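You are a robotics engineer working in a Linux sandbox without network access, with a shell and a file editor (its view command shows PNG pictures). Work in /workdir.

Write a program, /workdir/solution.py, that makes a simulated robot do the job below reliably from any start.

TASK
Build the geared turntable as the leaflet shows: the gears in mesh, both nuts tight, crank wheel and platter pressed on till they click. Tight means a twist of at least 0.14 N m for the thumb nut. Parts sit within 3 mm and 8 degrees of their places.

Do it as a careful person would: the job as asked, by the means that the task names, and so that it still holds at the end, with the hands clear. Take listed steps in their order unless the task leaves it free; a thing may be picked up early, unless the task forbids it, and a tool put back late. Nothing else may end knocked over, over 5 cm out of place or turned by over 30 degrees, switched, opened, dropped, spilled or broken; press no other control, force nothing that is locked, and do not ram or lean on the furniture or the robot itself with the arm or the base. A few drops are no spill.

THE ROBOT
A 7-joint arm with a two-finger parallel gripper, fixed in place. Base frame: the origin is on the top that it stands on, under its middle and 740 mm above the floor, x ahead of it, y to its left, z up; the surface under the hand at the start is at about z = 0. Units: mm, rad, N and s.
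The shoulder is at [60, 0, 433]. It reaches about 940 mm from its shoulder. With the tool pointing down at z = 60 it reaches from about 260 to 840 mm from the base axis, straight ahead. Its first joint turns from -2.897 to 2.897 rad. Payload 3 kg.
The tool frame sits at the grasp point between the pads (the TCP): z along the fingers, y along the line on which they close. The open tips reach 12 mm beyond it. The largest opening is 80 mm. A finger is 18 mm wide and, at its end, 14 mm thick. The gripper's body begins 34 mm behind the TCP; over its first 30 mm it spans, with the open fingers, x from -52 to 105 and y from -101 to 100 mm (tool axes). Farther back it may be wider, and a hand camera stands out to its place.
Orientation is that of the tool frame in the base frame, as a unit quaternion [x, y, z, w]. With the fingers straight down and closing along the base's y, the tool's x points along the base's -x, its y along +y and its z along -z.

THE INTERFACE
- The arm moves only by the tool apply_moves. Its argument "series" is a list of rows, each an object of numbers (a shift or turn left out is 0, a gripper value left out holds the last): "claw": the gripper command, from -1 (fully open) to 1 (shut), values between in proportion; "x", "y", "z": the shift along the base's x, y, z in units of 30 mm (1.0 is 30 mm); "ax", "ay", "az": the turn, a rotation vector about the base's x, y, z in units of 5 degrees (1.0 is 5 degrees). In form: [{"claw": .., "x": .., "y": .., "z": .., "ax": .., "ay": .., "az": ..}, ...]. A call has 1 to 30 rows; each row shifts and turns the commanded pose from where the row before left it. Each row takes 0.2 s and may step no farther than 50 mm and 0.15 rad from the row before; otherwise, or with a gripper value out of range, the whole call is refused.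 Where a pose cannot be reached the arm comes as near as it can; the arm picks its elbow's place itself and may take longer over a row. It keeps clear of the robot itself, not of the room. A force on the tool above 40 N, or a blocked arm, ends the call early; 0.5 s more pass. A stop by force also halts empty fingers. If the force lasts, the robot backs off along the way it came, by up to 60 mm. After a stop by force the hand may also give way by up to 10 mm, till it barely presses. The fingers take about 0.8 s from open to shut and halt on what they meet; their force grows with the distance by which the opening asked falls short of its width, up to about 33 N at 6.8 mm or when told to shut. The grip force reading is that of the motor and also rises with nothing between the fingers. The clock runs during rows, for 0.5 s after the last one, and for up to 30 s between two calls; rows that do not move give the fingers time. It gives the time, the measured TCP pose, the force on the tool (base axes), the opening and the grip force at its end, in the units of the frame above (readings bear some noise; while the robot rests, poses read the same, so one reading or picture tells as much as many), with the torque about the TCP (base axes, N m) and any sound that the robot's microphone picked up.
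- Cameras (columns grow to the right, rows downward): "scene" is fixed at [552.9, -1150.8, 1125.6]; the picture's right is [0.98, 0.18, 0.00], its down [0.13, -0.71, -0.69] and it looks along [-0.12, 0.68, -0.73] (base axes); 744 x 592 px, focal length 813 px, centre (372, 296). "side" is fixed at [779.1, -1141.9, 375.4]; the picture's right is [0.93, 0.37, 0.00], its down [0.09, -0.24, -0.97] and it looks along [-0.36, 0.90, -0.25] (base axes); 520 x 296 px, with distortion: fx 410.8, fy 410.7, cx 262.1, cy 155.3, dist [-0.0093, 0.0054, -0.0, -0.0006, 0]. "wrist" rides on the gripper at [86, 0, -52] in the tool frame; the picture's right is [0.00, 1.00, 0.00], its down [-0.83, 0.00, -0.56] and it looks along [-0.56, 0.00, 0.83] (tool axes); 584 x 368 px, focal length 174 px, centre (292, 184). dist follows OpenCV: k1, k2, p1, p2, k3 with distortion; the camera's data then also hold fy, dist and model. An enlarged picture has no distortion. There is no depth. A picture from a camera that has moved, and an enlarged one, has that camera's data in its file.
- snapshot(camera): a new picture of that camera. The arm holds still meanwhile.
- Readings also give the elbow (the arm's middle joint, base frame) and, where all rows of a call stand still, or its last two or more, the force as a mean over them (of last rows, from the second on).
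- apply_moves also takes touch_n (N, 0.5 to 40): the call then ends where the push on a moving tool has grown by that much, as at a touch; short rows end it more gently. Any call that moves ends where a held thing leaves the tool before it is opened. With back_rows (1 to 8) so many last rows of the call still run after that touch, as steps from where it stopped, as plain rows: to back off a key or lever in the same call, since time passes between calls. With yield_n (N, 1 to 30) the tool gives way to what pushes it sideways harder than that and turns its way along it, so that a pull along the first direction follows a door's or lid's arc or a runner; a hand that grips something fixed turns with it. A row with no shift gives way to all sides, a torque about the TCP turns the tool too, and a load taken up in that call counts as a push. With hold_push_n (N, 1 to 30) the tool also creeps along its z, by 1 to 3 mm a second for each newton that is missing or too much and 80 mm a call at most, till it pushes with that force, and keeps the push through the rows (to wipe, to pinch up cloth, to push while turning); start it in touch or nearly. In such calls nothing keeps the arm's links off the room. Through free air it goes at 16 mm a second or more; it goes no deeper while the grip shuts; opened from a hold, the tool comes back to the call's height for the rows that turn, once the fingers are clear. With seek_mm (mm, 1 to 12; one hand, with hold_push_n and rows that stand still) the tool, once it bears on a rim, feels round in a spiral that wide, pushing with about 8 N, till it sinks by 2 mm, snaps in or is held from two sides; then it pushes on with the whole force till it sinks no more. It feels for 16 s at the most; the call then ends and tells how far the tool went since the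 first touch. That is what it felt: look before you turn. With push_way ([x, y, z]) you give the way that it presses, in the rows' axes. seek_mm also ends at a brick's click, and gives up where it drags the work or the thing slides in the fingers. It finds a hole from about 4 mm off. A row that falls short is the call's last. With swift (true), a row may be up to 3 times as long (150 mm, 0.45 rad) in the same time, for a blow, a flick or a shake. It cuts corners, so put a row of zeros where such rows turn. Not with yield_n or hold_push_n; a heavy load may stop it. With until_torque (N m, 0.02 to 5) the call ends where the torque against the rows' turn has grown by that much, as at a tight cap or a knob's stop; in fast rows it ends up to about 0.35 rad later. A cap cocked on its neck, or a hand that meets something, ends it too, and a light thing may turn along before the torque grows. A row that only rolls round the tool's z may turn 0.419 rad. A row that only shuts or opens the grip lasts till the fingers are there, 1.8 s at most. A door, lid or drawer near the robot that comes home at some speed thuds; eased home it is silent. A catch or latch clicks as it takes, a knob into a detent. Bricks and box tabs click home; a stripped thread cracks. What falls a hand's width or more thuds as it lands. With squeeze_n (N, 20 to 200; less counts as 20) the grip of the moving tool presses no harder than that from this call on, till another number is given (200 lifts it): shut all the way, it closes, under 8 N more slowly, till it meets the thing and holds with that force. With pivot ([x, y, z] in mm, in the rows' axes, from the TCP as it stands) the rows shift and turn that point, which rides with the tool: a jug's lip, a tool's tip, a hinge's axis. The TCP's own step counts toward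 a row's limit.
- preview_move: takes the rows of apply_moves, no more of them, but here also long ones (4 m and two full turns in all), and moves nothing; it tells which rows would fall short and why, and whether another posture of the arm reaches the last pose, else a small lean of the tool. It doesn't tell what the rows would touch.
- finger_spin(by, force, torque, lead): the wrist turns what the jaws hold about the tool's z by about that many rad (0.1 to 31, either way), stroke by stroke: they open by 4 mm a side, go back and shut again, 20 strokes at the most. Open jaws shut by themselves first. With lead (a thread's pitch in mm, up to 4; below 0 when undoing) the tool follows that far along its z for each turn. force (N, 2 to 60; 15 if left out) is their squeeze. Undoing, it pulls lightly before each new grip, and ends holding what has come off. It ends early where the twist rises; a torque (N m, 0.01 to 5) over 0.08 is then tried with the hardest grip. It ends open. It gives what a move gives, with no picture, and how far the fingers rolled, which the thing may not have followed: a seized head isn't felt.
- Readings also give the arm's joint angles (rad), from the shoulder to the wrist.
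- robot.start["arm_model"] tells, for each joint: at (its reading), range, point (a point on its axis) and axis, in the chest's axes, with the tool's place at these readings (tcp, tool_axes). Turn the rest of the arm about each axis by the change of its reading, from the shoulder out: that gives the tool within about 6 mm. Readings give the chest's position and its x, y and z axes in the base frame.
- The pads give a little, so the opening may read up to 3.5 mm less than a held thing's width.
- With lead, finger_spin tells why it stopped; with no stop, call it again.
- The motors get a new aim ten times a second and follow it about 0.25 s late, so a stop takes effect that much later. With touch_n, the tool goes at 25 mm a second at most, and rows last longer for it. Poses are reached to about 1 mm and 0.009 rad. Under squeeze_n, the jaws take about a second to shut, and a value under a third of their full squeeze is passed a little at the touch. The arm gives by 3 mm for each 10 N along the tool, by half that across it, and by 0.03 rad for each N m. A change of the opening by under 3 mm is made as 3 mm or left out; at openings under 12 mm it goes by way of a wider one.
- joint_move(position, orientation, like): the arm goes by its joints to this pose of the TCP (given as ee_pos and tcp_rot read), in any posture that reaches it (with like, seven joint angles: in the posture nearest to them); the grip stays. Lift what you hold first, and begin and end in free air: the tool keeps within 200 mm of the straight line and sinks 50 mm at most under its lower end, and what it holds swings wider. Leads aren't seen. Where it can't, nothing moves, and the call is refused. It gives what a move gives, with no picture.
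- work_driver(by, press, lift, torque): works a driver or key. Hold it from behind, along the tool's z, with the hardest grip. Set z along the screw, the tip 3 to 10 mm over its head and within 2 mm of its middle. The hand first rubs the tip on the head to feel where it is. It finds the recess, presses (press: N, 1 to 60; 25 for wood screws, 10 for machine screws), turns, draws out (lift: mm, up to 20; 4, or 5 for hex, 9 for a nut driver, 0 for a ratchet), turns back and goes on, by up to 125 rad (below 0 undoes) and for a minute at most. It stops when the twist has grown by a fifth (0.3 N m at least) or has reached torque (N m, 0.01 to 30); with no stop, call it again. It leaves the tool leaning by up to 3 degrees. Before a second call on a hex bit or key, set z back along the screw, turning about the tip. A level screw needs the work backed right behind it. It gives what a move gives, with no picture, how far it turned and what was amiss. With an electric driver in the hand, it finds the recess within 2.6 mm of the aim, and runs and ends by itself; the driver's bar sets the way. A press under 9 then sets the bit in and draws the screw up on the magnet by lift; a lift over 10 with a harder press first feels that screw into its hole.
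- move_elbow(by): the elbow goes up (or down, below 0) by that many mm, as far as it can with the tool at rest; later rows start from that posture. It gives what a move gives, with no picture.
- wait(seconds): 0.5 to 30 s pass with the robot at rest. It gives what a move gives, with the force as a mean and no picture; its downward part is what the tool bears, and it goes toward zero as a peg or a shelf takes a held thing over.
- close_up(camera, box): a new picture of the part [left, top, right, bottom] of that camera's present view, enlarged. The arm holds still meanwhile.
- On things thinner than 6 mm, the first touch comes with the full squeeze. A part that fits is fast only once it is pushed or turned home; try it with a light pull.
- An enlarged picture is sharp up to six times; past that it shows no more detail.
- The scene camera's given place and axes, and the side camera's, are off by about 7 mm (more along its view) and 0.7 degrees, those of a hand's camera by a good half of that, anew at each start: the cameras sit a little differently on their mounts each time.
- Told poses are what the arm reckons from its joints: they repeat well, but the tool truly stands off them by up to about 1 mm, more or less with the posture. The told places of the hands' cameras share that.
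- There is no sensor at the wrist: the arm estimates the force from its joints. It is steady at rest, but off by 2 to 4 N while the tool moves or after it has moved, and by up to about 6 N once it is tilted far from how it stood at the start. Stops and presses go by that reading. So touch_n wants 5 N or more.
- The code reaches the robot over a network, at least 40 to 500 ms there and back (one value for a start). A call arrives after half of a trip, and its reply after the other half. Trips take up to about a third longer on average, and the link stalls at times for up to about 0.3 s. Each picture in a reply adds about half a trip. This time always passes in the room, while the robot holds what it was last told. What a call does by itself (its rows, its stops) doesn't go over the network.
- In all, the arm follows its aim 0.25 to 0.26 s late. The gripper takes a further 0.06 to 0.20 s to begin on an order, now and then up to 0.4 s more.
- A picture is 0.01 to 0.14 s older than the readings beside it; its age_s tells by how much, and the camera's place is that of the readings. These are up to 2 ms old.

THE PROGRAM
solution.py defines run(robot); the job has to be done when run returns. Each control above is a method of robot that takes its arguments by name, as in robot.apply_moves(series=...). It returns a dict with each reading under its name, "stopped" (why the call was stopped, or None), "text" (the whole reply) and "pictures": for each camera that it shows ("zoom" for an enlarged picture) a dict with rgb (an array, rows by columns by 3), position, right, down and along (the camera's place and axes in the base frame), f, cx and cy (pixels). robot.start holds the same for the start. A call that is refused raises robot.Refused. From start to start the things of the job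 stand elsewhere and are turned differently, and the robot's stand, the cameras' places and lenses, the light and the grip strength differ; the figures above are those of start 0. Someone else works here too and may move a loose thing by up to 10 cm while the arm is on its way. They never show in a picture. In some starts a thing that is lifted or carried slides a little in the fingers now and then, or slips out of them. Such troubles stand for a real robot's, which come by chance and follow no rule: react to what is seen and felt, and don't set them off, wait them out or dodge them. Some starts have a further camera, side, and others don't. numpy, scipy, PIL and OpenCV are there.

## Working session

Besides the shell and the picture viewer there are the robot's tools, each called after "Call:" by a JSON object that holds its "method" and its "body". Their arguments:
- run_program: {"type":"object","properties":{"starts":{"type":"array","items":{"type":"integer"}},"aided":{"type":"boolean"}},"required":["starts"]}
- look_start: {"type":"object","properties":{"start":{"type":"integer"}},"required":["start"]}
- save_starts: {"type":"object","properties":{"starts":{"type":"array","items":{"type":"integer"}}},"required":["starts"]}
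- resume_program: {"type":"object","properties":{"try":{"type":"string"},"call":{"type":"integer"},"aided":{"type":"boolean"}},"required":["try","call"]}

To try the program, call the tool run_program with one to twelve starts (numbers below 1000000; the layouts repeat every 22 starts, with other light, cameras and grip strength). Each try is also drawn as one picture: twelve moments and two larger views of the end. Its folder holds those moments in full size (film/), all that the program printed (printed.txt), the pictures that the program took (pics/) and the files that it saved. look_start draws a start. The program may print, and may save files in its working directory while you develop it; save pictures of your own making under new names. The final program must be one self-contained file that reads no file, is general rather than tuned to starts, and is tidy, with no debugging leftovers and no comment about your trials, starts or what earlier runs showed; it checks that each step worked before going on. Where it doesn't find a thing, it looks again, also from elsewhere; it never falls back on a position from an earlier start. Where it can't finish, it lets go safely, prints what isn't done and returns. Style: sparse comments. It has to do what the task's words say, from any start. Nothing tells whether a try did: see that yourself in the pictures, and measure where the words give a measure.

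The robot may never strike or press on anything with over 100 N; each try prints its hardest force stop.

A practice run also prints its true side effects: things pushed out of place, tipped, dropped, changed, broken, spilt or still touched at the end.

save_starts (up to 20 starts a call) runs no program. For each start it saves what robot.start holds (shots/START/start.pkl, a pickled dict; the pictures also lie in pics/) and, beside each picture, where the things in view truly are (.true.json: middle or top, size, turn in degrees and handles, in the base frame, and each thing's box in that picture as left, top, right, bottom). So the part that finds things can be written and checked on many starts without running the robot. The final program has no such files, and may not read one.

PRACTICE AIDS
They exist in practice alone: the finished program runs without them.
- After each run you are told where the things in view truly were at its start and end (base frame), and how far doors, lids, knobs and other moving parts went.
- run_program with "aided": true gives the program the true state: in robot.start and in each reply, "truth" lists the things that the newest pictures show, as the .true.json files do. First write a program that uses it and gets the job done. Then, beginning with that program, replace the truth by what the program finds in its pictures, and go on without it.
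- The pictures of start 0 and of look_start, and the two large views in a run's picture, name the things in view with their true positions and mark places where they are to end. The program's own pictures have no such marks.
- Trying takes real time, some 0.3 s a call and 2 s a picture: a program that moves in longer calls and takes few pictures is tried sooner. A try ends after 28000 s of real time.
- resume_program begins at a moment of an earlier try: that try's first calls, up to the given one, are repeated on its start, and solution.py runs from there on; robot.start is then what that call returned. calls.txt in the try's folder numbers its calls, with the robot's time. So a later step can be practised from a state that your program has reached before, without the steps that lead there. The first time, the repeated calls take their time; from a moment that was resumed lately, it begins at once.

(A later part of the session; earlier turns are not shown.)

```bash
cd /workdir; cat src/f_bench.py src/g_build.py
```

```text
# ---------------------------------------------------------------- finding and fetching

GOOD_FIT = 0.5
SURVEY_HEIGHT = 310.0
STANDING = [3, 3, 1.5, 0, 0, 0.1]


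class Bench:
    """Moves about over the table, finds the parts and picks them up."""

    def __init__(self, robot):
        self.robot, self.arm, self.room = robot, Arm(robot), Room()
        self.eyes = Eyes(robot, self.arm)
        self.held = self.grasp = None

    def move(self, goal, **options):
        if not self.arm.line(goal, **options):
            raise Trouble(f"the arm was stopped ({self.arm.stopped})")

    def holding(self):
        return self.held is not None and self.arm.width > self.grasp.grip.width - 6

    def travel(self, goal):
        """Goes to a pose above the things by the lowest way that keeps clear."""
        arm, room, start = self.arm, self.room, self.arm.aim

        def gap(poses):
            return room.clearance(poses, arm.width, held=self.held)

        hang = TIP if not self.held else max(TIP, (start.p - (start @ self.held.pose)(self.held.kind.hull))[:, 2].max())
        enough, best = min(10, gap([start, goal]) - 1), (0, None)
        short = norm(goal.p - start.p) < 30 and norm(turn_of(goal.R @ start.R.T)) < 0.3
        for z, detour in itertools.product((0, 76 + hang, 105 + hang, 200, SURVEY_HEIGHT), (False, True)):
            if (z == 0 and not short) or (detour and not room.base):
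                continue
            way = [within_reach(pose.raised_to(max(z, pose.p[2]))) for pose in (start, goal)] + [goal]
            if detour:
                aside = [within_reach(pose.shifted(room.base.pose.R @ [0, -80, 0])) for pose in way[:2]]
                way[1:1] = aside
            way = [b for a, b in zip([start] + way, way) if norm(a.p - b.p) + norm(a.R - b.R) > 0.01] or [goal]
            least = gap([pose for a, b in zip([start] + way, way) for pose in between(a, b, np.linspace(0, 1, 14))])
            if least > best[0] and (short or arm.reaches(way)):
                best = (least, way)
                if least >= enough:
                    break
        if best[1] is None:
            raise Trouble("there is no clear way")
        for pose in best[1]:
            self.move(pose, rest=2 * (pose is best[1][-1]))

    def right_elbow(self):
        """Brings the elbow back over the line from the shoulder to the hand."""
        side = np.cross(UP, outward(self.arm.pose.p)) @ (np.array(self.arm.reply["elbow"]) - SHOULDER)
        if abs(side) > 70:
            self.arm.call("move_elbow", by=100)

    def overlook(self, place):
        """Goes to where the hand camera has that place in view from high up."""
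        radius = norm((place - SHOULDER)[:2]) + 20
        own = np.clip(radius, 400, 600)
        lean = np.clip(18 - (radius - own) / 6, 0, 25) * DEG
        self.travel(Pose(at_height(SHOULDER + own * outward(place), SURVEY_HEIGHT), tool_axes(azimuth(place) + PI, lean)))
        self.right_elbow()

    def home_heading(self):
        base = self.room.base.pose
        return min((base.yaw, base.yaw + PI), key=lambda h: abs(wrist_roll(base.p, h) - 25 * DEG))

    def locate_base(self):
        """Finds the base in a fixed camera or by a sweep of the hand camera, then looks at it from above."""
        self.move(self.arm.pose.raised_to(max(self.arm.pose.p[2], SURVEY_HEIGHT)))
        guesses = [find_base(view) for view in self.eyes.fixed.values()]
        sweep = [SHOULDER + 500 * level(a * DEG) for a in (0, 35, -35, 70, -70)]
        for place in [guess.p for guess in guesses if guess] + sweep:
            self.overlook(place)
            base = find_base(self.eyes.look(box_around(place, 170, 0, 60))) or find_base(self.eyes.look())
            if base:
                self.room.move_base(base)
                return
        raise Trouble("the base is not to be seen")

    def calibrate(self):
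        base, home, views = self.room.base.pose, self.home_heading(), []
        for roll, z, lean, back in ((0, 170, 0, 20), (-70, 110, 0, 20), (70, 110, 0, 20), (140, 120, 0, 20),
                                    (0, 115, 20, 40), (0, 110, 0, 110), (0, 110, 0, -50)):
            heading = home + roll * DEG * (1 if wrist_roll(base.p, home) < 45 * DEG else -1)
            pose = Pose(at_height(base.p - back * level(heading), z), tool_axes(heading, lean * DEG))
            if rolls_well(pose):
                self.travel(pose)
                for x in (-55, 55):
                    views.append(self.eyes.look(base([(x + a, y, h) for a in (-48, 48) for y, h in ((-45, 10), (3, 64))])))
        self.eyes.mount, base = calibrate(views, base)
        self.room.move_base(base)

    def survey(self):
        self.locate_base()
        base, views = self.room.base.pose, []
        for x in (-260, 260, 0):
            self.overlook(base([x, 0, 0]))
            views.append(self.eyes.look())
        self.room.leaflet = find_leaflet(views, base)
        self.calibrate()
        for x in (0, -260, 260):
            self.overlook(base([x, -20, 0]))
            self.scan()

    def in_play(self, thing):
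        """Whether a loose part can be at that place."""
        room, (x, y, _) = self.room, self.room.base.pose.local(thing.middle)
        return abs(x) < 560 and abs(y) < 380 and room.distance(thing.middle[None], room.loose + [room.rest])[0] > 3

    def note(self, thing):
        """Enters a part in the room, in place of whatever was thought to be there."""
        room = self.room
        room.loose = [t for t in room.loose if t.distance(thing.middle) > 3 and thing.distance(t.middle) > 3] + [thing]
        if thing.kind is BRIDGE and thing.pose.p[2] > 6:
            room.rest = Thing(REST, thing.pose.raised_to(0))

    def identify(self, guesses):
        """Enlarges a patch and fits the parts that it may be."""
        first = guesses[0]
        view = self.eyes.look(max(guesses, key=lambda t: t.kind.radius).surround(12))
        nearer = [t for t in sightings(view) if norm(t.middle - first.middle) < 12 + 0.3 * first.kind.radius]
        kinds = {t.kind: t for t in (nearer + guesses)[::-1]}
        best = max((match_standing(view, t) for t in kinds.values()), key=lambda t: t.merit)
        if best.merit > GOOD_FIT:
            self.note(best)

    def scan(self, points=None):
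        """Brings what is known of the loose parts up to date with what the hand camera sees."""
        view, room = self.eyes.look(points), self.room
        for thing in list(room.loose):
            core = thing.middle + 0.5 * (thing.pose(thing.kind.hull) - thing.middle)
            if clear_of_hand(view, core).all() and sample(colours(view)["wood"], view.project(core)).mean() > 0.75:
                room.loose.remove(thing)
        seen = [t for t in sightings(view) if self.in_play(t)]
        while seen:
            same = [t for t in seen if norm(t.middle - seen[0].middle) < 8 + 0.3 * seen[0].kind.radius]
            seen = [t for t in seen if t not in same]
            known = any(k.kind is t.kind and norm(k.middle - t.middle) < 5 + 0.05 * k.kind.radius for k in room.loose for t in same)
            inside = any(k.kind.radius > 1.5 * same[0].kind.radius and k.distance(same[0].middle) < 10 for k in room.loose)
            if not known and not inside:
                self.identify(same)

    def find(self, kind):
        """A loose part of that kind; where none is known, the table is searched."""
        base = self.room.base.pose
        places = [base([x, y, 0]) for y in (-20, -200, 160) for x in (0, -300, 300)]
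        while not any(t.kind is kind for t in self.room.loose):
            if not places:
                raise Trouble(f"no {kind.name} is to be seen")
            self.overlook(places.pop(0))
            self.scan()
        return min((t for t in self.room.loose if t.kind is kind), key=lambda t: abs(norm((t.pose.p - SHOULDER)[:2]) - 500))

    def plan(self, thing):
        for grasp in itertools.islice(grasps(self.room, thing, self.arm.aim), 25):
            way = grasp.way
            over = within_reach(way[0].raised_to(max(way[0].p[2], self.arm.aim.p[2])))
            if self.arm.reaches([over, way[0], way[3], way[-1]]):
                return grasp
        raise Trouble(f"the {thing.kind.name} can't be reached")

    def line_up(self, kind):
        """Brings the open hand over a part of that kind, as seen from there."""
        view = None
        for _ in range(8):
            thing = self.find(kind)
            grasp = self.plan(thing)
            start = grasp.way[0]
            if view and thing is fit and norm(start.p - view.tool.p) < 25:
                return thing, grasp, view
            self.travel(start)
            self.arm.open_to(80)
            self.scan(box_around(thing.pose.p, 130, 0, 30))
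            view = self.eyes.look(thing.surround(9))
            fit = match_standing(view, thing)
            self.room.loose = [t for t in self.room.loose if t is not thing]
            if fit.merit > GOOD_FIT:
                self.note(fit)
        raise Trouble(f"the {kind.name} does not stay in view")

    def pick(self, kind):
        arm = self.arm
        thing, grasp, above = self.line_up(kind)
        way = grasp.way
        self.travel(way[0])
        arm.open_to(grasp.opening)
        self.move(way[1], rest=1)
        arm.settle(way[1], 0.8)
        if not arm.follow(between(way[1], way[3], np.arange(1, 7) / 6) + between(way[3], way[-1], np.arange(1, 11) / 10), 2, touch_n=10):
            raise Trouble("the fingers met something")
        arm.settle(grasp.pose, 0.6)
        beside = self.eyes.look(thing.surround(5))
        freedom = np.multiply(STANDING, [1, 1, 1, 1, 1, kind.period > 0])
        fit = refine([above, beside], thing, freedom, reaches=(2, 1.2, 0.7, 0.4))
        if refine([beside], fit, freedom / 20).merit < 0.4:
            raise Trouble(f"the {kind.name} is no longer there")
        arm.open_to(0)
        self.room.loose.remove(thing)
        if not -5 < arm.width - grasp.grip.width < 2:
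            raise Trouble(f"the {kind.name} is not in the fingers")
        local = arm.pose.inverse() @ fit.pose
        self.grasp, self.held = grasp, Thing(kind, local.shifted([0, -local.p[1], 0]))
        self.held = self.seen_in_hand([0.7, 0.7, 0.05, 0.003, 0.003, 0.05])
        arm.follow(between(arm.aim, way[3], [0.1, 0.3, 0.6, 1]) + way[2::-1], 2)
        self.check_hold()

    def seen_in_hand(self, freedom):
        tool, kind = self.arm.pose, self.held.kind
        guess = Thing(kind, tool @ self.held.pose)
        freedom = np.multiply(freedom, [1, 1, 1, 1, 1, kind.period > 0])
        fit = refine([self.eyes.look(guess.surround(6))], guess, freedom, tool.R, reaches=(1.5, 0.8, 0.4))
        return Thing(kind, tool.inverse() @ fit.pose, fit.merit)

    def check_hold(self):
        now = self.seen_in_hand([1.5, 0.7, 1.5, 0.02, 0.05, 0.05])
        if now.merit < 0.4:
            raise Trouble("the part has moved in the fingers")
        if norm(now.middle - self.held.middle) > 1.3:
            self.held = now

    def tool_for(self, place, heading, yaw=None, period=None):
        """The tool pose, near that heading, that stands the held part upright at place."""
        R = tool_axes(heading)
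        R = turn(swing(R @ self.held.pose.R[:, 2], UP)) @ R
        if yaw is not None:
            R = about_z(wrap(yaw - bearing_of(R @ self.held.pose.R[:, 0]), period)) @ R
        return Pose(place - R @ self.held.pose.p, R)

    def set_aside(self):
        """Stands the held part on a free spot where it can be taken from straight above."""
        arm, room, held = self.arm, self.room, self.held
        spots = room.base.pose(grid_of(steps(260, 20), np.arange(-180, 61, 20), [0]))
        gaps = room.distance(spots + 5 * UP) - held.kind.radius
        radii = norm((spots - SHOULDER)[:, :2], axis=1)
        costs = norm(spots - arm.aim.p, axis=1) / 8 + np.maximum(0, 65 - gaps) + np.maximum(0, abs(radii - 520) - 170)
        for spot in spots[np.argsort(costs)[:25]]:
            goal = self.tool_for(spot, split(arm.aim.R)[0] + azimuth(spot) - azimuth(arm.aim.p))
            down = Grasp(goal, self.grasp.grip, self.grasp.opening, False)
            if room.clearance(down.way, down.opening, held=held) > 8 and arm.reaches([down.way[0].shifted(30 * UP), down.way[0], goal]):
                break
        else:
            raise Trouble("there is no free spot")
        self.travel(down.way[0])
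        self.move(down.way[4])
        self.move(goal.shifted(3 * UP), speed=40)
        arm.line(goal.shifted(-0.3 * UP), speed=5, rest=1, touch_n=6)
        self.note(Thing(held.kind, flat_pose(*spot, (goal @ held.pose).yaw)))
        self.held = None
        arm.open_to(down.opening)
        arm.follow(down.way[-2::-1], 1)

    def fetch(self, kind):
        """Ends with such a part held squarely, by way of a free spot where it lay awkwardly."""
        self.pick(kind)
        for _ in range(3):
            if self.grasp.plain:
                return
            self.set_aside()
            self.pick(kind)
        raise Trouble(f"the {kind.name} can't be taken squarely")


# ---------------------------------------------------------------- building

@dataclass
class Step:
    """A part, its seat in the base's axes and the height at which it meets its post."""
    kind: Kind
    x: float
    z: float
    entry: float


STEPS = [Step(BEARING, -54.75, 10, 43), Step(BEARING, -18.25, 10, 55),
         Step(SHORT_SPACER, 18.25, 10, 55), Step(LONG_SPACER, 54.75, 10, 43),
         Step(DRIVE_GEAR, -54.75, 17, 43), Step(DOUBLE_GEAR, -18.25, 17, 55),
         Step(DOUBLE_GEAR, 18.25, 26, 55), Step(PLATTER_GEAR, 54.75, 35, 43),
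         Step(PILLAR, -92.75, 10, 64), Step(PILLAR, 92.75, 10, 64), Step(BRIDGE, 0, 45, 64),
         Step(NUT, -92.75, 50.5, 64), Step(NUT, 92.75, 50.5, 64),
         Step(CRANK, -54.75, 53, 64), Step(PLATTER, 54.75, 53, 64)]
MESHING = (DOUBLE_GEAR, PLATTER_GEAR)
WHEELS = (CRANK, PLATTER)
SEATED = 2.0
FIRM_PUSH = 32.0


class Builder(Bench):
    def __init__(self, robot):
        super().__init__(robot)
        self.tare, self.on_post, self.fast = 0.0, False, False

    def seat(self, step, z=None):
        return self.room.base.pose([step.x, 0, step.z if z is None else z])

    def follow_base(self, spread=3.0):
        """Measures the base again from where the hand is."""
        room = self.room
        view = self.eyes.look(room.base.pose(grid_of([-98, 98], [-40, 5], [10, 64])))
        others = room.built + ([Thing(self.held.kind, self.arm.pose @ self.held.pose)] if self.held else [])
        fit = match(view, room.base, grid_of(steps(spread, 0.7), steps(spread, 0.7), [0]),
                    grid_of([0], [0], steps(spread / 150, 0.006)), [0.7, 0.7, 0, 0, 0, 0.003], others=others)
        if fit.merit < 0.3:
            raise Trouble("the base is not where it was")
        room.move_base(fit.pose)
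        return fit

    def wanted_yaw(self, step):
        """The turn that the part must have on its seat, and the period of it."""
        along, built = self.room.base.pose.yaw, self.room.built
        if step.kind in MESHING:
            tooth = built[-1].pose.yaw + 22.5 * DEG * (built[-1].kind is DOUBLE_GEAR)
            return along + PI - (tooth - along) / 2 + 7.5 * DEG, 15 * DEG
        if step.kind is BRIDGE:
            return along, PI
        if step.kind is CRANK:
            return next(t for t in built if t.kind is DRIVE_GEAR).pose.yaw, 60 * DEG
        return None, None

    def aim_at(self, step, z):
        heading = self.home_heading() - 33 * DEG * (step.kind is PLATTER)
        return self.tool_for(self.seat(step, z), heading, *self.wanted_yaw(step))

    def above(self, z):
        """How far the held part's foot is above that height."""
        return (self.arm.pose @ self.held.pose).p[2] - self.room.base.pose.p[2] - z

    def push(self):
        return self.arm.force[2] - self.tare

    def lower(self, z, speed=10.0):
        """Lowers the held part till its foot is at that height or it touches."""
        self.arm.line(self.arm.aim.shifted(-self.above(z) * UP), speed=speed, rest=2, touch_n=8)

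    def press(self, z, force, done=lambda: False):
        """Pushes on in small steps, till the foot is at that height or the push is that hard."""
        for _ in range(50):
            if self.above(z) < 0.5 or self.push() > force or done():
                break
            depth = min(self.above(z), np.clip((force + 3 - self.push()) / 4, 1, 2.5))
            if not self.arm.follow([self.arm.aim.shifted(-share * depth * UP) for share in (0.5, 1)], rest=2):
                break

    def ease(self):
        self.arm.follow([self.arm.aim.raised_to(self.arm.pose.p[2])], rest=1)

    def turn_in(self, angles):
        """Turns the part about its axis under a light push, till teeth or flats let it sink."""
        arm, level_before = self.arm, self.above(0)
        self.press(level_before - 2, 5)
        start = arm.aim
        axis = Pose((start @ self.held.pose).p, np.eye(3))
        for angle in angles:
            arm.line(axis @ flat_pose(0, 0, 0, angle) @ axis.inverse() @ start, speed=30, rest=2)
            self.press(level_before - 3, 5)
            if self.above(level_before) < -2:
                return

    def thread_on(self, step):
        """Starts the held part over its post."""
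        arm = self.arm
        self.travel(self.aim_at(step, step.entry + 14))
        for _ in range(3):
            self.check_hold()
            self.follow_base()
            over = self.aim_at(step, step.entry + 2)
            self.move(over, speed=40, rest=2)
            arm.settle(over)
            self.tare = arm.force[2]
            self.lower(step.entry - 3, speed=5)
            if self.above(step.entry) < -1.5:
                self.on_post = True
                return
            self.move(self.aim_at(step, step.entry + 14), speed=40, rest=2)
        raise Trouble(f"the {step.kind.name} does not find its post")

    def take_again(self, step, part):
        """Grips a part that is already on its post."""
        arm, grip = self.arm, step.kind.grips[0]
        heading = self.home_heading() - 33 * DEG * (step.kind is PLATTER)
        if grip.period:
            heading += wrap(part.pose.yaw + grip.turn - heading, grip.period)
        self.grasp = grasp_on(part, grip, heading)
        pose = self.grasp.pose
        self.travel(pose.raised_to(max(arm.aim.p[2], pose.p[2] + 30)))
        arm.open_to(self.grasp.opening)
        self.move(pose.shifted(25 * UP), rest=1)
        self.move(pose, speed=25, rest=2, touch_n=10)
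        arm.settle(pose)
        self.tare = arm.force[2]
        arm.open_to(0)
        self.held, self.on_post = Thing(step.kind, arm.pose.inverse() @ part.pose), True
        if not self.holding():
            raise Trouble(f"the {step.kind.name} is not in the fingers")

    def screw_down(self, step):
        arm = self.arm
        if self.above(step.z) < SEATED:
            self.fast = self.tighten()
            return
        self.lower(step.z, speed=5)
        for _ in range(4):
            arm.call("finger_spin", by=31, force=30, torque=0.25, lead=0.8)
            if arm.stopped:
                break
        arm.aim = arm.pose

    def tighten(self):
        """Turns the seated nut as hard as the grip allows, then tries whether it resists."""
        arm, start = self.arm, self.arm.aim

        def stroke(angle, torque):
            arm.open_to(0)
            free = arm.follow([Pose(start.p, about_z(-a) @ start.R) for a in np.arange(0.04, angle, 0.04)], until_torque=torque)
            turned = norm(turn_of(arm.pose.R @ start.R.T))
            arm.open_to(self.grasp.opening)
            self.move(start, rest=1)
            arm.settle(start, 0.6, 2)
            return not free and turned < 0.3

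        for _ in range(3):
            stroke(1.0, 0.55)
        return stroke(0.4, 0.22) and stroke(0.4, 0.22)

    def snap_on(self, step):
        arm = self.arm
        self.lower(step.z)
        if self.above(step.z) > 4:
            self.turn_in(np.arange(6, 67, 6) * DEG)
            self.lower(step.z)
        if self.above(step.z) < 4:
            self.press(step.z - 3, FIRM_PUSH + 3, lambda: "snap" in arm.heard or "click" in arm.heard)
            self.press(step.z - 1, min(self.push() + 4, FIRM_PUSH))
        self.fast = "snap" in arm.heard or "click" in arm.heard

    def drive_home(self, step):
        if step.kind is NUT:
            self.screw_down(step)
        elif step.kind in WHEELS:
            self.snap_on(step)
        else:
            self.lower(step.z)
            if step.kind in MESHING and self.above(step.z) > 4:
                self.turn_in(np.array([3, -3, 6, -6, 9, -9]) * DEG)
                self.lower(step.z)
            self.press(step.z, FIRM_PUSH if step.kind is BEARING else 12 if self.above(step.z) < SEATED else 22)
        self.let_go()

    def let_go(self):
        arm = self.arm
        self.ease()
        arm.open_to(min(self.grasp.grip.width + 12, 80))
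        self.held, self.on_post = None, False
        self.move(arm.aim.shifted(15 * UP), speed=40)
        self.move(arm.aim.raised_to(max(arm.aim.p[2], 112)), speed=100, rest=2)
        arm.open_to(80)

    def inspect(self, step):
        """The part as it sits on its post, or None."""
        self.travel(Pose(self.seat(step, 125 if step.kind in WHEELS else 112), tool_axes(self.home_heading())))
        self.follow_base(6)
        guess = Thing(step.kind, Pose(self.seat(step), self.room.base.pose.R))
        view = self.eyes.look(np.vstack([guess.surround(8), self.seat(step, step.entry + 8)]))
        turns = grid_of([0], [0], [0]) if step.kind is BRIDGE else yaws_of(step.kind)
        fit = match(view, guess, grid_of([0], [0], np.arange(-2, step.entry - step.z + 1, 0.6)), turns,
                    [0.25, 0.25, 2, 0, 0, 0.1 * (step.kind.period > 0)], others=self.room.built + [self.room.base])
        return fit if fit.merit > GOOD_FIT else None

    def recover(self):
        """Frees the hand and takes stock of the table again."""
        arm = self.arm
        arm.aim = arm.pose
        if self.holding() and not self.on_post:
            self.set_aside()
        elif self.grasp:
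            self.let_go()
        self.locate_base()
        self.scan()

    def build(self, step):
        """Works at a step till the part is seen on its seat and, if it has to be, fastened."""
        self.fast, self.arm.heard = step.kind not in (NUT, *WHEELS), ""
        part, look = None, False
        for _ in range(10):
            try:
                part = self.inspect(step) if look else None
                look = True
                if part and self.fast and part.pose.p[2] - self.seat(step)[2] < SEATED:
                    self.room.built.append(part)
                    return
                if part:
                    self.take_again(step, part)
                else:
                    self.fetch(step.kind)
                    self.thread_on(step)
                self.drive_home(step)
            except Trouble:
                self.recover()
        raise Trouble(f"the {step.kind.name} does not get to its seat")
```

```bash
cd /workdir; cat dev/build.py dev/keep.py dev/trace.py dev/main1.py dev/state.py dev/st.py dev/data.py; ls runs; ls shots | head -60 | tr '\n' ' '
```

```text
import sys,glob
s=''.join(open(f).read() for f in sorted(glob.glob('/workdir/src/*.py')))
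open('/workdir/dev/lib.py','w').write(s)
for f in sys.argv[1:]: s+='\n\n'+open(f).read()
open('/workdir/solution.py','w').write(s)
import pickle
SAVED=[]
np.set_printoptions(precision=2,suppress=True,linewidth=200)
def keep(tag,v,**k):
    SAVED.append(dict(tag=tag,rgb=cv2.imencode('.png',v.rgb)[1],f=v.f,cx=v.centre[0]+.5,cy=v.centre[1]+.5,tool=None if v.tool is None else (v.tool.p,v.tool.R),cam=(v.camera.p,v.camera.R),width=v.width,**k)); return v
def revive(robot):
    robot.start['pictures']={n:robot.snapshot(camera=n)['pictures'][n] for n in('wrist','scene')}
import traceback,time,sys
def trace(cls,name,fmt):
    f=getattr(cls,name)
    def g(self,*a,**k):
        r=f(self,*a,**k)
        try: t=fmt(self,r,*a,**k)
        except Exception as e: t='FMT '+repr(e)
        if t: LOG(t)
        return r
    setattr(cls,name,g)
LOGS=[];B=[None];TRUTH=[None];NC=[0]
class Proxy:
    def __init__(s,r): s.r=r; s.start=r.start; s.Refused=r.Refused
    def __getattr__(s,n):
        def g(**k):
            NC[0]+=1; x=getattr(s.r,n)(**k)
            if x.get('pictures'): TRUTH[0]=x.get('truth')
            return x
        return g
def LOG(t): LOGS.append(f"[{B[0].arm.reply['time']:.0f} c{NC[0]} v{len(SAVED)}] {t}")
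def pv(P): return f'{P.p.round(2)} ax{(P.R[:,2]*1e3).round()} yaw{P.yaw/DEG:.1f}'
def tru(t):
    if not TRUTH[0]: return ''
    c=[e for e in TRUTH[0] if t.kind.name in e['name']]
    if not c: return ' T none'
    e=min(c,key=lambda e:norm(e['centre']-t.middle))
    return f" Terr{(t.middle-e['centre']).round(1)} yaw{e['yaw']:.0f} tilt{e['tilt']}"
KEYS={'stopped','text','time','ee_pos','tcp_rot','wrist_force','mean force','torque','gripper_width','grasp_force','joint angles','elbow','pictures','truth','chest position','chest axes',"joints allow a turn about the tool's z of"}
def on_call(s,r,name,**k):
    x={a:b for a,b in r.items() if a not in KEYS and not a.startswith('stopped')}
    if r['stopped'] or x or name!='apply_moves': return f"   {sys._getframe(3).f_code.co_name}/{sys._getframe(4).f_code.co_name} {name} {r['stopped'] and r['stopped'][:90]} {x} p{s.pose.p} F{s.force} w{s.width}"
trace(Arm,'call',on_call)
def on_look(s,v,*a):
    b=B[0];keep(sys._getframe(2).f_code.co_name,v,held=b.held and (b.held.kind.name,b.held.pose.p,b.held.pose.R),truth=TRUTH[0],base=b.room.base and (b.room.base.pose.p,b.room.base.pose.R),built=[(t.kind.name,t.pose.p,t.pose.R) for t in b.room.built])
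trace(Eyes,'look',on_look)
_ti=Trouble.__init__
def ti(s,*a):
    Exception.__init__(s,*a); LOG('TROUBLE '+str(a[0])[:200]+' @'+'<'.join(f.name for f in traceback.extract_stack()[::-1][1:12] if f.name!='g'))
Trouble.__init__=ti
trace(Bench,'calibrate',lambda s,r:f'CAL {(WRIST_MOUNT.inverse()@s.eyes.mount).p} {turn_of((WRIST_MOUNT.inverse()@s.eyes.mount).R)*1e3} base {pv(s.room.base.pose)}')
trace(Bench,'survey',lambda s,r:f'SURVEY leaflet {s.room.leaflet and s.room.leaflet.p} n={len(s.room.loose)} '+' '.join(f'{t.kind.name[:3]}{t.kind.name.split()[-1][:2]}:{t.merit:.2f}' for t in s.room.loose))
trace(Bench,'line_up',lambda s,r,k:f'LINEUP {k.name} {pv(r[0].pose)} m{r[0].merit:.2f} lean{norm(split(r[1].pose.R)[1])/DEG:.0f} plain{r[1].plain}'+tru(r[0]))
trace(Bench,'seen_in_hand',lambda s,r,*a:f'  hand {pv(r.pose)} m{r.merit:.2f} was {s.held.pose.p.round(2)} w{s.arm.width}'+tru(Thing(r.kind,s.arm.pose@r.pose)))
trace(Bench,'set_aside',lambda s,r:f'ASIDE')
trace(Builder,'recover',lambda s,r:f'RECOVERED')
_mb=Room.move_base
def mb(s,p):
    s.change=s.base and s.base.pose.inverse()@p; _mb(s,p)
Room.move_base=mb
trace(Builder,'follow_base',lambda s,r,*a:f'  base {s.room.change.p[:2].round(2)} {s.room.change.yaw/DEG:.2f} m{r.merit:.2f}')
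trace(Builder,'lower',lambda s,r,z,**k:f'  lower {z}: {s.above(z):.1f} F{s.push():.0f}')
trace(Builder,'press',lambda s,r,z,f,*a:f'  press {z:.1f}: {s.above(z):.1f} F{s.push():.0f}/{f:.0f}')
trace(Builder,'tighten',lambda s,r:f'  TIGHT {r}')
trace(Builder,'inspect',lambda s,r,st:f'INSPECT {st.kind.name} '+(f'{(s.room.base.pose.local(r.pose.p)-[st.x,0,st.z]).round(2)} yaw{r.pose.yaw/DEG:.1f} m{r.merit:.2f}'+tru(r) if r else 'None'))
def dump(b):
    open('log.txt','w').write('\n'.join(LOGS)+'\n')
    r=b.room
    pickle.dump(dict(views=SAVED,base=r.base and (r.base.pose.p,r.base.pose.R),mount=(b.eyes.mount.p,b.eyes.mount.R),leaflet=r.leaflet and (r.leaflet.p,r.leaflet.R),
        loose=[(t.kind.name,t.pose.p,t.pose.R) for t in r.loose],built=[(t.kind.name,t.pose.p,t.pose.R) for t in r.built]),open('data.pkl','wb'))
def run(robot):
    b=B[0]=Builder(Proxy(robot))
    try:
        b.survey()
        for st in STEPS: b.build(st)
        print('ALL DONE')
    except Exception: print(traceback.format_exc()[-300:])
    print(len(b.room.built),'built; troubles',sum('TROUBLE' in l for l in LOGS))
    dump(b)
import sys,pickle,numpy as np
d=pickle.load(open(sys.argv[1]+'/data.pkl','rb'))
def P(t): return f'Pose(np.array({t[-2].tolist()}),np.array({t[-1].tolist()}))'
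s='def restore(robot):\n    revive(robot); b=B[0]=Builder(robot); r=b.room; K={k.name:k for k in SMALL_KINDS+[BRIDGE]}\n'
s+=f"    b.eyes.mount={P(d['mount'])}\n    r.base=Thing(BASE,{P(d['base'])})\n    r.leaflet={P(d['leaflet'])}\n"
for key in('loose','built'):
    s+=f"    r.{key}=["+','.join(f'Thing(K[{t[0]!r}],{P(t)})' for t in d[key])+']\n'
s+='    return b\n'
open('/workdir/dev/st.py','w').write(s)
def restore(robot):
    revive(robot); b=B[0]=Builder(robot); r=b.room; K={k.name:k for k in SMALL_KINDS+[BRIDGE]}
    b.eyes.mount=Pose(np.array([87.11230967122988, -3.2398523292148416, -47.366706340285766]),np.array([[0.019609379524699332, -0.8285048776933513, -0.5596838034756602], [0.999802111058356, 0.01812495647247129, 0.008199065564198195], [0.0033512787638777203, -0.5597338268285313, 0.828696344890295]]))
    r.base=Thing(BASE,Pose(np.array([549.800167351552, 225.5939363294015, -0.5656778069949209]),np.array([[-0.7035380021562726, 0.7106576387557942, 0.0], [-0.7106576387557944, -0.7035380021562725, 0.0], [0.0, 0.0, 1.0]])))
    r.leaflet=Pose(np.array([803.7712823809518, 140.13907942052714, 0.0]),np.array([[-0.797422842267608, 0.6034209232615735, 0.0], [-0.6034209232615736, -0.7974228422676078, 0.0], [0.0, 0.0, 1.0]]))
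    r.loose=[Thing(K['crank wheel'],Pose(np.array([566.9747320357567, 387.3912102762234, -0.017402295803284708]),np.array([[0.256394032881806, 0.9665723459227475, 0.0], [-0.9665723459227475, 0.256394032881806, 0.0], [0.0, 0.0, 1.0]]))),Thing(K['platter'],Pose(np.array([431.4902107535309, 58.22059535791111, -0.10707831081776625]),np.array([[1.0, 0.0, 0.0], [0.0, 1.0, 0.0], [0.0, 0.0, 1.0]])))]
    r.built=[Thing(K['thrust bearing'],Pose(np.array([588.7826731476346, 264.3602764059521, 10.08677130028454]),np.array([[-0.7035380021562729, 0.7106576387557946, 0.0], [-0.7106576387557947, -0.7035380021562727, 0.0], [0.0, 0.0, 1.0]]))),Thing(K['thrust bearing'],Pose(np.array([562.7591915128193, 238.54673466850602, 10.848815975462633]),np.array([[-0.7035380021562729, 0.7106576387557946, 0.0], [-0.7106576387557947, -0.7035380021562727, 0.0], [0.0, 0.0, 1.0]]))),Thing(K['short spacer'],Pose(np.array([536.6136831876026, 212.82816069074542, 9.535987659419662]),np.array([[-0.7035380021562729, 0.7106576387557946, 0.0], [-0.7106576387557947, -0.7035380021562727, 0.0], [0.0, 0.0, 1.0]]))),Thing(K['long spacer'],Pose(np.array([510.99092594560364, 187.2218684766938, 8.605836346312202]),np.array([[-0.7035380021562729, 0.7106576387557946, 0.0], [-0.7106576387557947, -0.7035380021562727, 0.0], [0.0, 0.0, 1.0]]))),Thing(K['drive gear'],Pose(np.array([588.7775906658851, 264.49797731096083, 16.26219738876477]),np.array([[-0.12238139954820905, 0.9924831449675221, 0.0], [-0.992483144967522, -0.12238139954820884, 0.0], [0.0, 0.0, 1.0]]))),Thing(K['double gear'],Pose(np.array([562.9061765210789, 238.48834527475992, 16.610890410404537]),np.array([[-0.43730493427479566, 0.8993132904938732, 0.0], [-0.8993132904938733, -0.4373049342747954, 0.0], [0.0, 0.0, 0.9999999999999999]]))),Thing(K['double gear'],Pose(np.array([537.1450019423152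, 212.78766028401782, 24.463185162892387]),np.array([[-0.46634270068093103, 0.884604140574538, 0.0], [-0.884604140574538, -0.46634270068093076, 0.0], [0.0, 0.0, 1.0]]))),Thing(K['platter gear'],Pose(np.array([510.94706549828754, 187.30200949044198, 33.31433820753698]),np.array([[-0.4534324444049507, 0.89129064752243, 0.0], [-0.8912906475224299, -0.45343244440495034, 0.0], [0.0, 0.0, 1.0]]))),Thing(K['pillar'],Pose(np.array([615.485507373903, 291.31829039816387, 8.900442094003555]),np.array([[-0.7035380021562729, 0.7106576387557946, 0.0], [-0.7106576387557947, -0.7035380021562727, 0.0], [0.0, 0.0, 1.0]]))),Thing(K['pillar'],Pose(np.array([484.45381187482326, 160.15845198854052, 9.310607549473907]),np.array([[-0.7035380021562729, 0.7106576387557946, 0.0], [-0.7106576387557947, -0.7035380021562727, 0.0], [0.0, 0.0, 1.0]]))),Thing(K['bridge'],Pose(np.array([550.3338104186466, 225.69544583690282, 43.993199464029296]),np.array([[-0.7036367182085874, 0.7105598981005403, 0.0], [-0.7105598981005404, -0.7036367182085872, 0.0], [0.0, 0.0, 1.0]])))]
    return b
import sys; sys.path.insert(0,'/workdir/dev')
from lib import *
import pickle,json,glob
from sheet import sheet
np.set_printoptions(precision=2,suppress=True,linewidth=200)
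K={k.name:k for k in SMALL_KINDS+[BRIDGE]}
class Lazy:
    def __init__(s,es,mount): s.es,s.mount=es,mount
    def __len__(s): return len(s.es)
    def tags(s,*t): return [i for i,e in enumerate(s.es) if e['tag'] in t]
    def __getitem__(s,i):
        e=s.es[i]; mount=s.mount
        tool=None if e['tool'] is None else Pose(*e['tool'])
        cam=Pose(*e['cam']) if tool is None or mount is None else tool@mount
        v=View(dict(rgb=cv2.imdecode(e['rgb'],1),f=e['f'],cx=e['cx'],cy=e['cy']),cam,tool,e.get('width',80)); v.tag=e['tag']; v.e=e; v.truth=e.get('truth')
        v.held=e.get('held') and Thing(K[e['held'][0]],Pose(*e['held'][1:]))
        v.base=e.get('base') and Thing(BASE,Pose(*e['base'])); v.built=[Thing(K[n],Pose(p,R)) for n,p,R in e.get('built',[])]
        return v
def load(path):
    if not path.endswith('.pkl'): path='/workdir/runs/'+path+'/data.pkl'
    d=pickle.load(open(path,'rb')); d['views']=Lazy(d['views'],Pose(*d['mount']) if 'mount' in d else None)
    if d.get('base'): d['base']=Pose(*d['base'])
    return d
def draw(v,pts,col=(0,255,255),im=None,r=0):
    im=v.rgb.copy() if im is None else im
    for u in v.project(np.asarray(pts)[...,:3]).reshape(-1,2):
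        if abs(u).max()<5000: cv2.circle(im,(int(round(u[0])),int(round(u[1]))),r,col,-1)
    return im
003_start9
004_start9
005_start9
006_start9
007_start9
008_start9
009_start15
009_start17
009_start19
009_start2
010_start17
010_start19
010_start2
011_start2
012_start0
013_start2
014_start2
015_start2
016_start2
017_start2
018_start2
019_start2
020_start2
021_start2
022_start2
023_start2
024_start2
025_start2
026_start2
027_start0
027_start1
027_start3
027_start5
0 1 10 1000 1001 1002 1003 1004 1005 1006 1007 1008 1009 1010 1011 1012 1013 1014 1015 1016 1017 1018 1019 11 12 13 14 15 16 17 18 19 2 20 21 3 4 5 6 7 8 9 
```

View /workdir/start0/pics/000_scene.png

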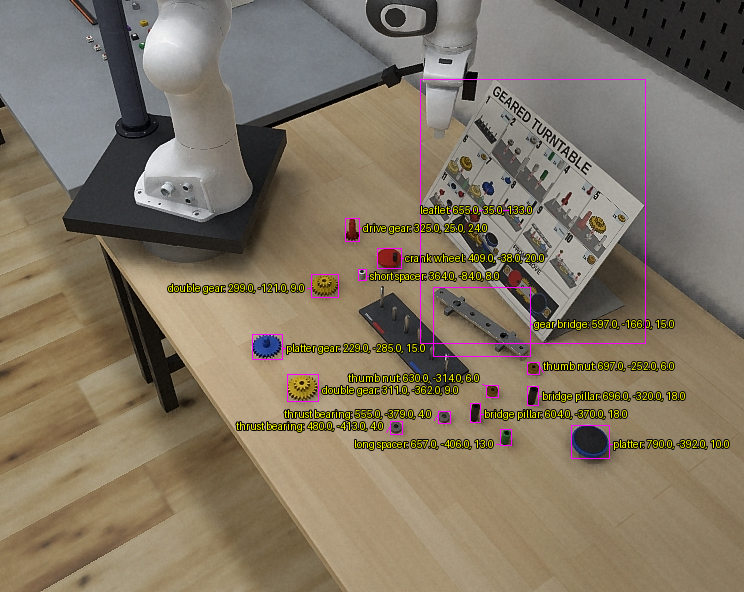

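```bash
cd /workdir; ls runs/027_start5; wc -l runs/027_start*/log.txt; cut -c1-220 runs/027_start5/log.txt | tail -90
```

```text
calls.txt
data.pkl
film
film.png
log.txt
pics
printed.txt
solution.py
  182 runs/027_start0/log.txt
   60 runs/027_start1/log.txt
  162 runs/027_start3/log.txt
  181 runs/027_start5/log.txt
  585 total
[481 c457 v147]   hand [ 0.19 -0.04 29.43] ax[   -1.    -0. -1000.] yaw165.1 m0.90 was [ 0.24 -0.08 29.39] w13.0 Terr[-0.1 -1.3 -0.4] yaw8 tilt0
[484 c460 v148]   hand [ 0.48  0.01 29.27] ax[   -1.    -2. -1000.] yaw165.1 m0.85 was [ 0.24 -0.08 29.39] w13.0 Terr[-0.  -1.  -0.2] yaw22 tilt0
[484 c461 v149]   base [-0.14  0.25] 0.25 m0.37
[493 c467 v149]   lower 61: 0.2 F1
[499 c468 v149]   lower 10: 0.0 F1
[499 c468 v149]   press 10.0: 0.0 F1/12
[507 c475 v150]   base [ 0.11 -0.44] -0.27 m0.58
[507 c476 v151] INSPECT pillar [ 0.28 -0.11 -0.82] yaw-0.2 m0.72 Terr[ 0.7 -1.4 -0.3] yaw23 tilt0
[512 c484 v154] LINEUP pillar [688.56 120.65  -0.12] ax[   0.    0. 1000.] yaw0.0 m0.89 lean0 plainTrue Terr[ 0.6 -1.3 -0.6] yaw-10 tilt0
[521 c491 v156]   hand [ 0.19 -0.03 30.23] ax[    3.    -2. -1000.] yaw165.1 m0.88 was [ 0.49  0.   30.19] w13.1 Terr[ 0.6 -1.3 -0.2] yaw-10 tilt0
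[524 c493 v157]   hand [-0.17 -0.03 30.48] ax[    1.    -1. -1000.] yaw165.1 m0.92 was [ 0.19 -0.03 30.23] w13.1 Terr[ 0.6 -2.   0.1] yaw-10 tilt0
[526 c496 v158]   hand [-0.17 -0.04 30.47] ax[    1.    -1. -1000.] yaw165.1 m0.93 was [ 0.19 -0.03 30.23] w13.1 Terr[ 0.  -1.7  0.2] yaw5 tilt0
[526 c497 v159]   base [-0.04 -0.06] 0.04 m0.77
[533 c501 v159]   lower 61: -0.3 F1
[539 c502 v159]   lower 10: -0.3 F2
[539 c502 v159]   press 10.0: -0.3 F2/12
[547 c509 v160]   base [0.26 0.13] 0.04 m0.78
[547 c510 v161] INSPECT pillar [ 0.27 -0.03 -1.15] yaw-0.1 m0.75 Terr[ 0.4 -1.8 -0.6] yaw5 tilt0
[551 c517 v163] LINEUP bridge [523.22 243.26  12.09] ax[   0.    0. 1000.] yaw11.9 m0.76 lean0 plainTrue Terr[ 0.2 -1.7  0.1] yaw12 tilt0
[560 c524 v165]   hand [ 0.61 -0.05 10.7 ] ax[   -2.    -4. -1000.] yaw-179.9 m0.73 was [ 0.45  0.   10.69] w25.4 Terr[-0.1 -1.6  0.2] yaw12 tilt0
[563 c526 v166]   hand [ 0.41 -0.11 10.9 ] ax[   -0.     6. -1000.] yaw-179.8 m0.71 was [ 0.61 -0.05 10.7 ] w25.4 Terr[-0.2 -1.2 -0. ] yaw12 tilt0
[565 c529 v167]   hand [ 0.62 -0.05 10.72] ax[   -2.   -10. -1000.] yaw-179.9 m0.72 was [ 0.61 -0.05 10.7 ] w25.4 Terr[-0.6 -1.5  0.3] yaw0 tilt0
[565 c530 v168]   base [ 0.35 -0.84] -0.92 m0.47
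[569 c532 v168]    line/lower apply_moves stopped in row 4: the force on the tool changed by as much as was asked; the commanded pos {} p[501.7 127.5  76.4] F[ 0.7 -0.1  0.4] w25.0
[569 c532 v168]   lower 61: 4.7 F1
[570 c534 v169]   hand [ 0.59 -0.06 12.86] ax[   -2.    -5. -1000.] yaw180.0 m0.73 was [ 0.61 -0.05 10.7 ] w25.0 Terr[-0.1 -1.2  0.6] yaw-1 tilt0
[570 c535 v170]   base [-0.68  0.85] 0.83 m0.65
[575 c537 v170]   lower 61: 0.3 F1
[577 c538 v170]   lower 45: -0.4 F0
[577 c538 v170]   press 45.0: -0.4 F0/12
[585 c545 v171]   base [-0.01 -0.13] 0.12 m0.52
[585 c546 v172] INSPECT bridge [ 0.32 -0.1   0.26] yaw-0.3 m0.62 Terr[ 0.4 -1.8  0.3] yaw0 tilt0
[589 c553 v174] LINEUP thumb nut [677.16  64.55  -0.11] ax[   0.    0. 1000.] yaw0.0 m0.80 lean0 plainTrue Terr[ 0.2 -1.5 -0.6] yaw52 tilt0
[598 c560 v176]   hand [ 0.44 -0.03 13.27] ax[   -6.    -3. -1000.] yaw164.6 m0.77 was [ 0.26  0.   13.24] w18.7 Terr[ 0.1 -1.2 -0.6] yaw52 tilt0
[601 c562 v177]   hand [-0.46 -0.07 13.82] ax[   -9.    -2. -1000.] yaw164.6 m0.78 was [ 0.44 -0.03 13.27] w18.7 Terr[ 0.6 -2.1 -0.2] yaw52 tilt0
[604 c565 v178]   hand [-0.12 -0.03 13.63] ax[  -13.    -2. -1000.] yaw164.6 m0.73 was [ 0.44 -0.03 13.27] w18.7 Terr[ 0.9 -0.8  0.2] yaw67 tilt0
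[604 c566 v179]   base [-0.28  0.06] -0.04 m0.37
[610 c569 v179]   lower 61: 0.0 F-0
[612 c570 v179]    line/lower apply_moves stopped in row 6: the force on the tool changed by as much as was asked; the commanded pos {} p[407.1 128.6  69.8] F[ 1.9  0.6 -0.1] w18.7
[612 c570 v179]   lower 50.5: 6.0 F0
[674 c571 v179]    drive_home/build finger_spin None {'fingers rolled': 18.151, 'strokes': 7} p[407.  128.8  66.3] F[ 2.27  0.04 -0.1 ] w29.9
[734 c572 v179]    drive_home/build finger_spin None {'fingers rolled': 15.708, 'strokes': 6} p[407.1 127.9  63.8] F[ 1.72 -0.43 -0.33] w29.9
[767 c573 v179]    drive_home/build finger_spin the twist at the wrist rose to the torque asked for {'fingers rolled': 3.927, 'strokes': 4} p[406.5 127.2  62.9] F[ 1.28  1.46 -0.23] w29.9
[775 c581 v180]   base [-0.22 -0.68] 0.25 m0.51
[775 c582 v181] INSPECT thumb nut [ 0.86 -0.01 -1.04] yaw0.1 m0.82 Terr[ 0.7 -1.5 -1. ] yaw56 tilt0
[825 c606 v181]    stroke/tighten apply_moves stopped in row 2: the torque grew by the amount asked; the commanded pose is now the measu {} p[408.  127.3  62.8] F[ 2.  -0.9 -0.5] w18.7
[829 c610 v181]    stroke/tighten apply_moves stopped in row 2: the torque grew by the amount asked; the commanded pose is now the measu {} p[407.  127.6  62.9] F[ 1.7  2.6 -0.3] w18.7
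[831 c612 v181]   TIGHT True
[838 c619 v182]   base [-0.19 -0.03] 0.02 m0.51
[838 c620 v183] INSPECT thumb nut [ 0.72 -0.15 -0.77] yaw0.1 m0.79 Terr[ 0.3 -1.7 -0.8] yaw50 tilt0
[845 c627 v185] TROUBLE the thumb nut can't be reached @plan<line_up<pick<fetch<build<run<<module><_run_code<_run_module_as_main
[857 c637 v187] RECOVERED
[860 c640 v188]   base [ 0.53 -0.3 ] -0.12 m0.67
[860 c641 v189] INSPECT thumb nut None
[866 c648 v191] TROUBLE the thumb nut can't be reached @plan<line_up<pick<fetch<build<run<<module><_run_code<_run_module_as_main
[878 c658 v193] RECOVERED
[881 c661 v194]   base [ 0.43 -0.91] -0.33 m0.67
[881 c662 v195] INSPECT thumb nut None
[887 c669 v197] TROUBLE the thumb nut can't be reached @plan<line_up<pick<fetch<build<run<<module><_run_code<_run_module_as_main
[900 c678 v197]    overlook/locate_base move_elbow None {'out of reach, approached as far as the arm can': 'row 1'} p[507.  136.6 309.8] F[ 1.3  0.1 -0.4] w79.9
[900 c680 v199] RECOVERED
[904 c683 v200]   base [ 0.25 -0.86] -0.23 m0.72
[904 c684 v201] INSPECT thumb nut None
[904 c684 v201] TROUBLE the thumb nut can't be reached @plan<line_up<pick<fetch<build<run<<module><_run_code<_run_module_as_main
[915 c694 v203] RECOVERED
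[918 c697 v204]   base [ 0.23 -1.01] 0.05 m0.66
[918 c698 v205] INSPECT thumb nut None
[918 c698 v205] TROUBLE the thumb nut can't be reached @plan<line_up<pick<fetch<build<run<<module><_run_code<_run_module_as_main
[930 c709 v208] RECOVERED
[933 c712 v209]   base [ 0.15 -0.77] -0.24 m0.70
[933 c713 v210] INSPECT thumb nut None
[933 c713 v210] TROUBLE the thumb nut can't be reached @plan<line_up<pick<fetch<build<run<<module><_run_code<_run_module_as_main
[944 c723 v212] RECOVERED
[948 c726 v213]   base [ 0.71 -1.29] -0.02 m0.68
[948 c727 v214] INSPECT thumb nut None
[948 c727 v214] TROUBLE the thumb nut can't be reached @plan<line_up<pick<fetch<build<run<<module><_run_code<_run_module_as_main
[959 c737 v216] RECOVERED
[962 c740 v217]   base [-0.35 -0.74] -0.19 m0.69
[962 c741 v218] INSPECT thumb nut None
[962 c741 v218] TROUBLE the thumb nut can't be reached @plan<line_up<pick<fetch<build<run<<module><_run_code<_run_module_as_main
[974 c751 v220] RECOVERED
[977 c754 v221]   base [-0.09 -0.54] -0.32 m0.74
[977 c755 v222] INSPECT thumb nut None
[977 c755 v222] TROUBLE the thumb nut can't be reached @plan<line_up<pick<fetch<build<run<<module><_run_code<_run_module_as_main
[988 c765 v224] RECOVERED
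[991 c768 v225]   base [ 0.7  -0.49] -0.29 m0.67
[991 c769 v226] INSPECT thumb nut None
[991 c769 v226] TROUBLE the thumb nut can't be reached @plan<line_up<pick<fetch<build<run<<module><_run_code<_run_module_as_main
[1002 c779 v228] RECOVERED
[1002 c779 v228] TROUBLE the thumb nut does not get to its seat @build<run<<module><_run_code<_run_module_as_main
```

```bash
cd /workdir; grep -n "TROUBLE\|SURVEY\|ASIDE" runs/027_start{0,1,3}/log.txt | cut -c1-230 | head -70
```

```text
runs/027_start0/log.txt:2:[71 c73 v44] SURVEY leaflet [582.26 -28.02   0.  ] n=15 crawh:0.72 plage:0.82 douge:0.82 plapl:0.90 thunu:0.70 douge:0.77 thunu:0.79 lonsp:0.81 thrbe:0.69 bribr:0.75 shosp:0.88 drige:0.67 thrbe:0.77 pilpi
runs/027_start0/log.txt:65:[420 c331 v103] TROUBLE the part has moved in the fingers @check_hold<thread_on<build<run<<module><_run_code<_run_module_as_main
runs/027_start0/log.txt:67:[432 c340 v103] ASIDE
runs/027_start0/log.txt:135:[732 c566 v169] TROUBLE the bridge does not find its post @thread_on<build<run<<module><_run_code<_run_module_as_main
runs/027_start0/log.txt:137:[744 c574 v169] ASIDE
runs/027_start0/log.txt:152:[850 c656 v197] TROUBLE no bridge is to be seen @find<line_up<pick<fetch<build<run<<module><_run_code<_run_module_as_main
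runs/027_start0/log.txt:156:[905 c701 v214] TROUBLE no bridge is to be seen @find<line_up<pick<fetch<build<run<<module><_run_code<_run_module_as_main
runs/027_start0/log.txt:160:[961 c746 v231] TROUBLE no bridge is to be seen @find<line_up<pick<fetch<build<run<<module><_run_code<_run_module_as_main
runs/027_start0/log.txt:164:[1017 c791 v248] TROUBLE no bridge is to be seen @find<line_up<pick<fetch<build<run<<module><_run_code<_run_module_as_main
runs/027_start0/log.txt:168:[1073 c837 v266] TROUBLE no bridge is to be seen @find<line_up<pick<fetch<build<run<<module><_run_code<_run_module_as_main
runs/027_start0/log.txt:172:[1128 c882 v283] TROUBLE no bridge is to be seen @find<line_up<pick<fetch<build<run<<module><_run_code<_run_module_as_main
runs/027_start0/log.txt:176:[1184 c928 v301] TROUBLE no bridge is to be seen @find<line_up<pick<fetch<build<run<<module><_run_code<_run_module_as_main
runs/027_start0/log.txt:180:[1240 c974 v319] TROUBLE no bridge is to be seen @find<line_up<pick<fetch<build<run<<module><_run_code<_run_module_as_main
runs/027_start0/log.txt:182:[1252 c984 v321] TROUBLE the bridge does not get to its seat @build<run<<module><_run_code<_run_module_as_main
runs/027_start1/log.txt:3:[55 c69 v39] SURVEY leaflet [690.34  -1.62   0.  ] n=13 crawh:0.82 plapl:0.80 douge:0.75 douge:0.75 shosp:0.77 bribr:0.73 thunu:0.70 lonsp:0.69 drige:0.64 thunu:0.69 plage:0.79 pilpi:0.69 pilpi:0.79
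runs/027_start1/log.txt:8:[106 c124 v62] ASIDE
runs/027_start1/log.txt:21:[204 c227 v102] TROUBLE no thrust bearing is to be seen @find<line_up<pick<fetch<build<run<<module><_run_code<_run_module_as_main
runs/027_start1/log.txt:25:[254 c294 v141] TROUBLE no thrust bearing is to be seen @find<line_up<pick<fetch<build<run<<module><_run_code<_run_module_as_main
runs/027_start1/log.txt:29:[304 c360 v179] TROUBLE no thrust bearing is to be seen @find<line_up<pick<fetch<build<run<<module><_run_code<_run_module_as_main
runs/027_start1/log.txt:33:[354 c426 v217] TROUBLE no thrust bearing is to be seen @find<line_up<pick<fetch<build<run<<module><_run_code<_run_module_as_main
runs/027_start1/log.txt:37:[404 c492 v255] TROUBLE no thrust bearing is to be seen @find<line_up<pick<fetch<build<run<<module><_run_code<_run_module_as_main
runs/027_start1/log.txt:41:[454 c558 v293] TROUBLE no thrust bearing is to be seen @find<line_up<pick<fetch<build<run<<module><_run_code<_run_module_as_main
runs/027_start1/log.txt:45:[503 c625 v332] TROUBLE no thrust bearing is to be seen @find<line_up<pick<fetch<build<run<<module><_run_code<_run_module_as_main
runs/027_start1/log.txt:49:[553 c692 v371] TROUBLE no thrust bearing is to be seen @find<line_up<pick<fetch<build<run<<module><_run_code<_run_module_as_main
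runs/027_start1/log.txt:53:[603 c760 v411] TROUBLE no thrust bearing is to be seen @find<line_up<pick<fetch<build<run<<module><_run_code<_run_module_as_main
runs/027_start1/log.txt:58:[654 c830 v452] TROUBLE no thrust bearing is to be seen @find<line_up<pick<fetch<build<run<<module><_run_code<_run_module_as_main
runs/027_start1/log.txt:60:[664 c843 v457] TROUBLE the thrust bearing does not get to its seat @build<run<<module><_run_code<_run_module_as_main
runs/027_start3/log.txt:2:[60 c73 v44] SURVEY leaflet [ 745.67 -134.65    0.  ] n=15 crawh:0.75 plapl:0.80 plage:0.76 douge:0.77 bribr:0.72 thrbe:0.82 thunu:0.76 thrbe:0.69 thunu:0.79 lonsp:0.69 douge:0.78 pilpi:0.76 drige:0.61 pi
runs/027_start3/log.txt:15:[132 c133 v57] TROUBLE the thrust bearing is no longer there @pick<fetch<build<run<<module><_run_code<_run_module_as_main
runs/027_start3/log.txt:33:[246 c232 v80] ASIDE
runs/027_start3/log.txt:47:[312 c289 v96] ASIDE
runs/027_start3/log.txt:58:[384 c380 v121] TROUBLE the drive gear does not stay in view @line_up<pick<fetch<build<run<<module><_run_code<_run_module_as_main
runs/027_start3/log.txt:86:[539 c525 v160] ASIDE
runs/027_start3/log.txt:161:[1042 c762 v226] TROUBLE there is no clear way @travel<inspect<build<run<<module><_run_code<_run_module_as_main
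runs/027_start3/log.txt:162:[1052 c776 v226] TROUBLE there is no clear way @travel<overlook<locate_base<recover<build<run<<module><_run_code<_run_module_as_main
```

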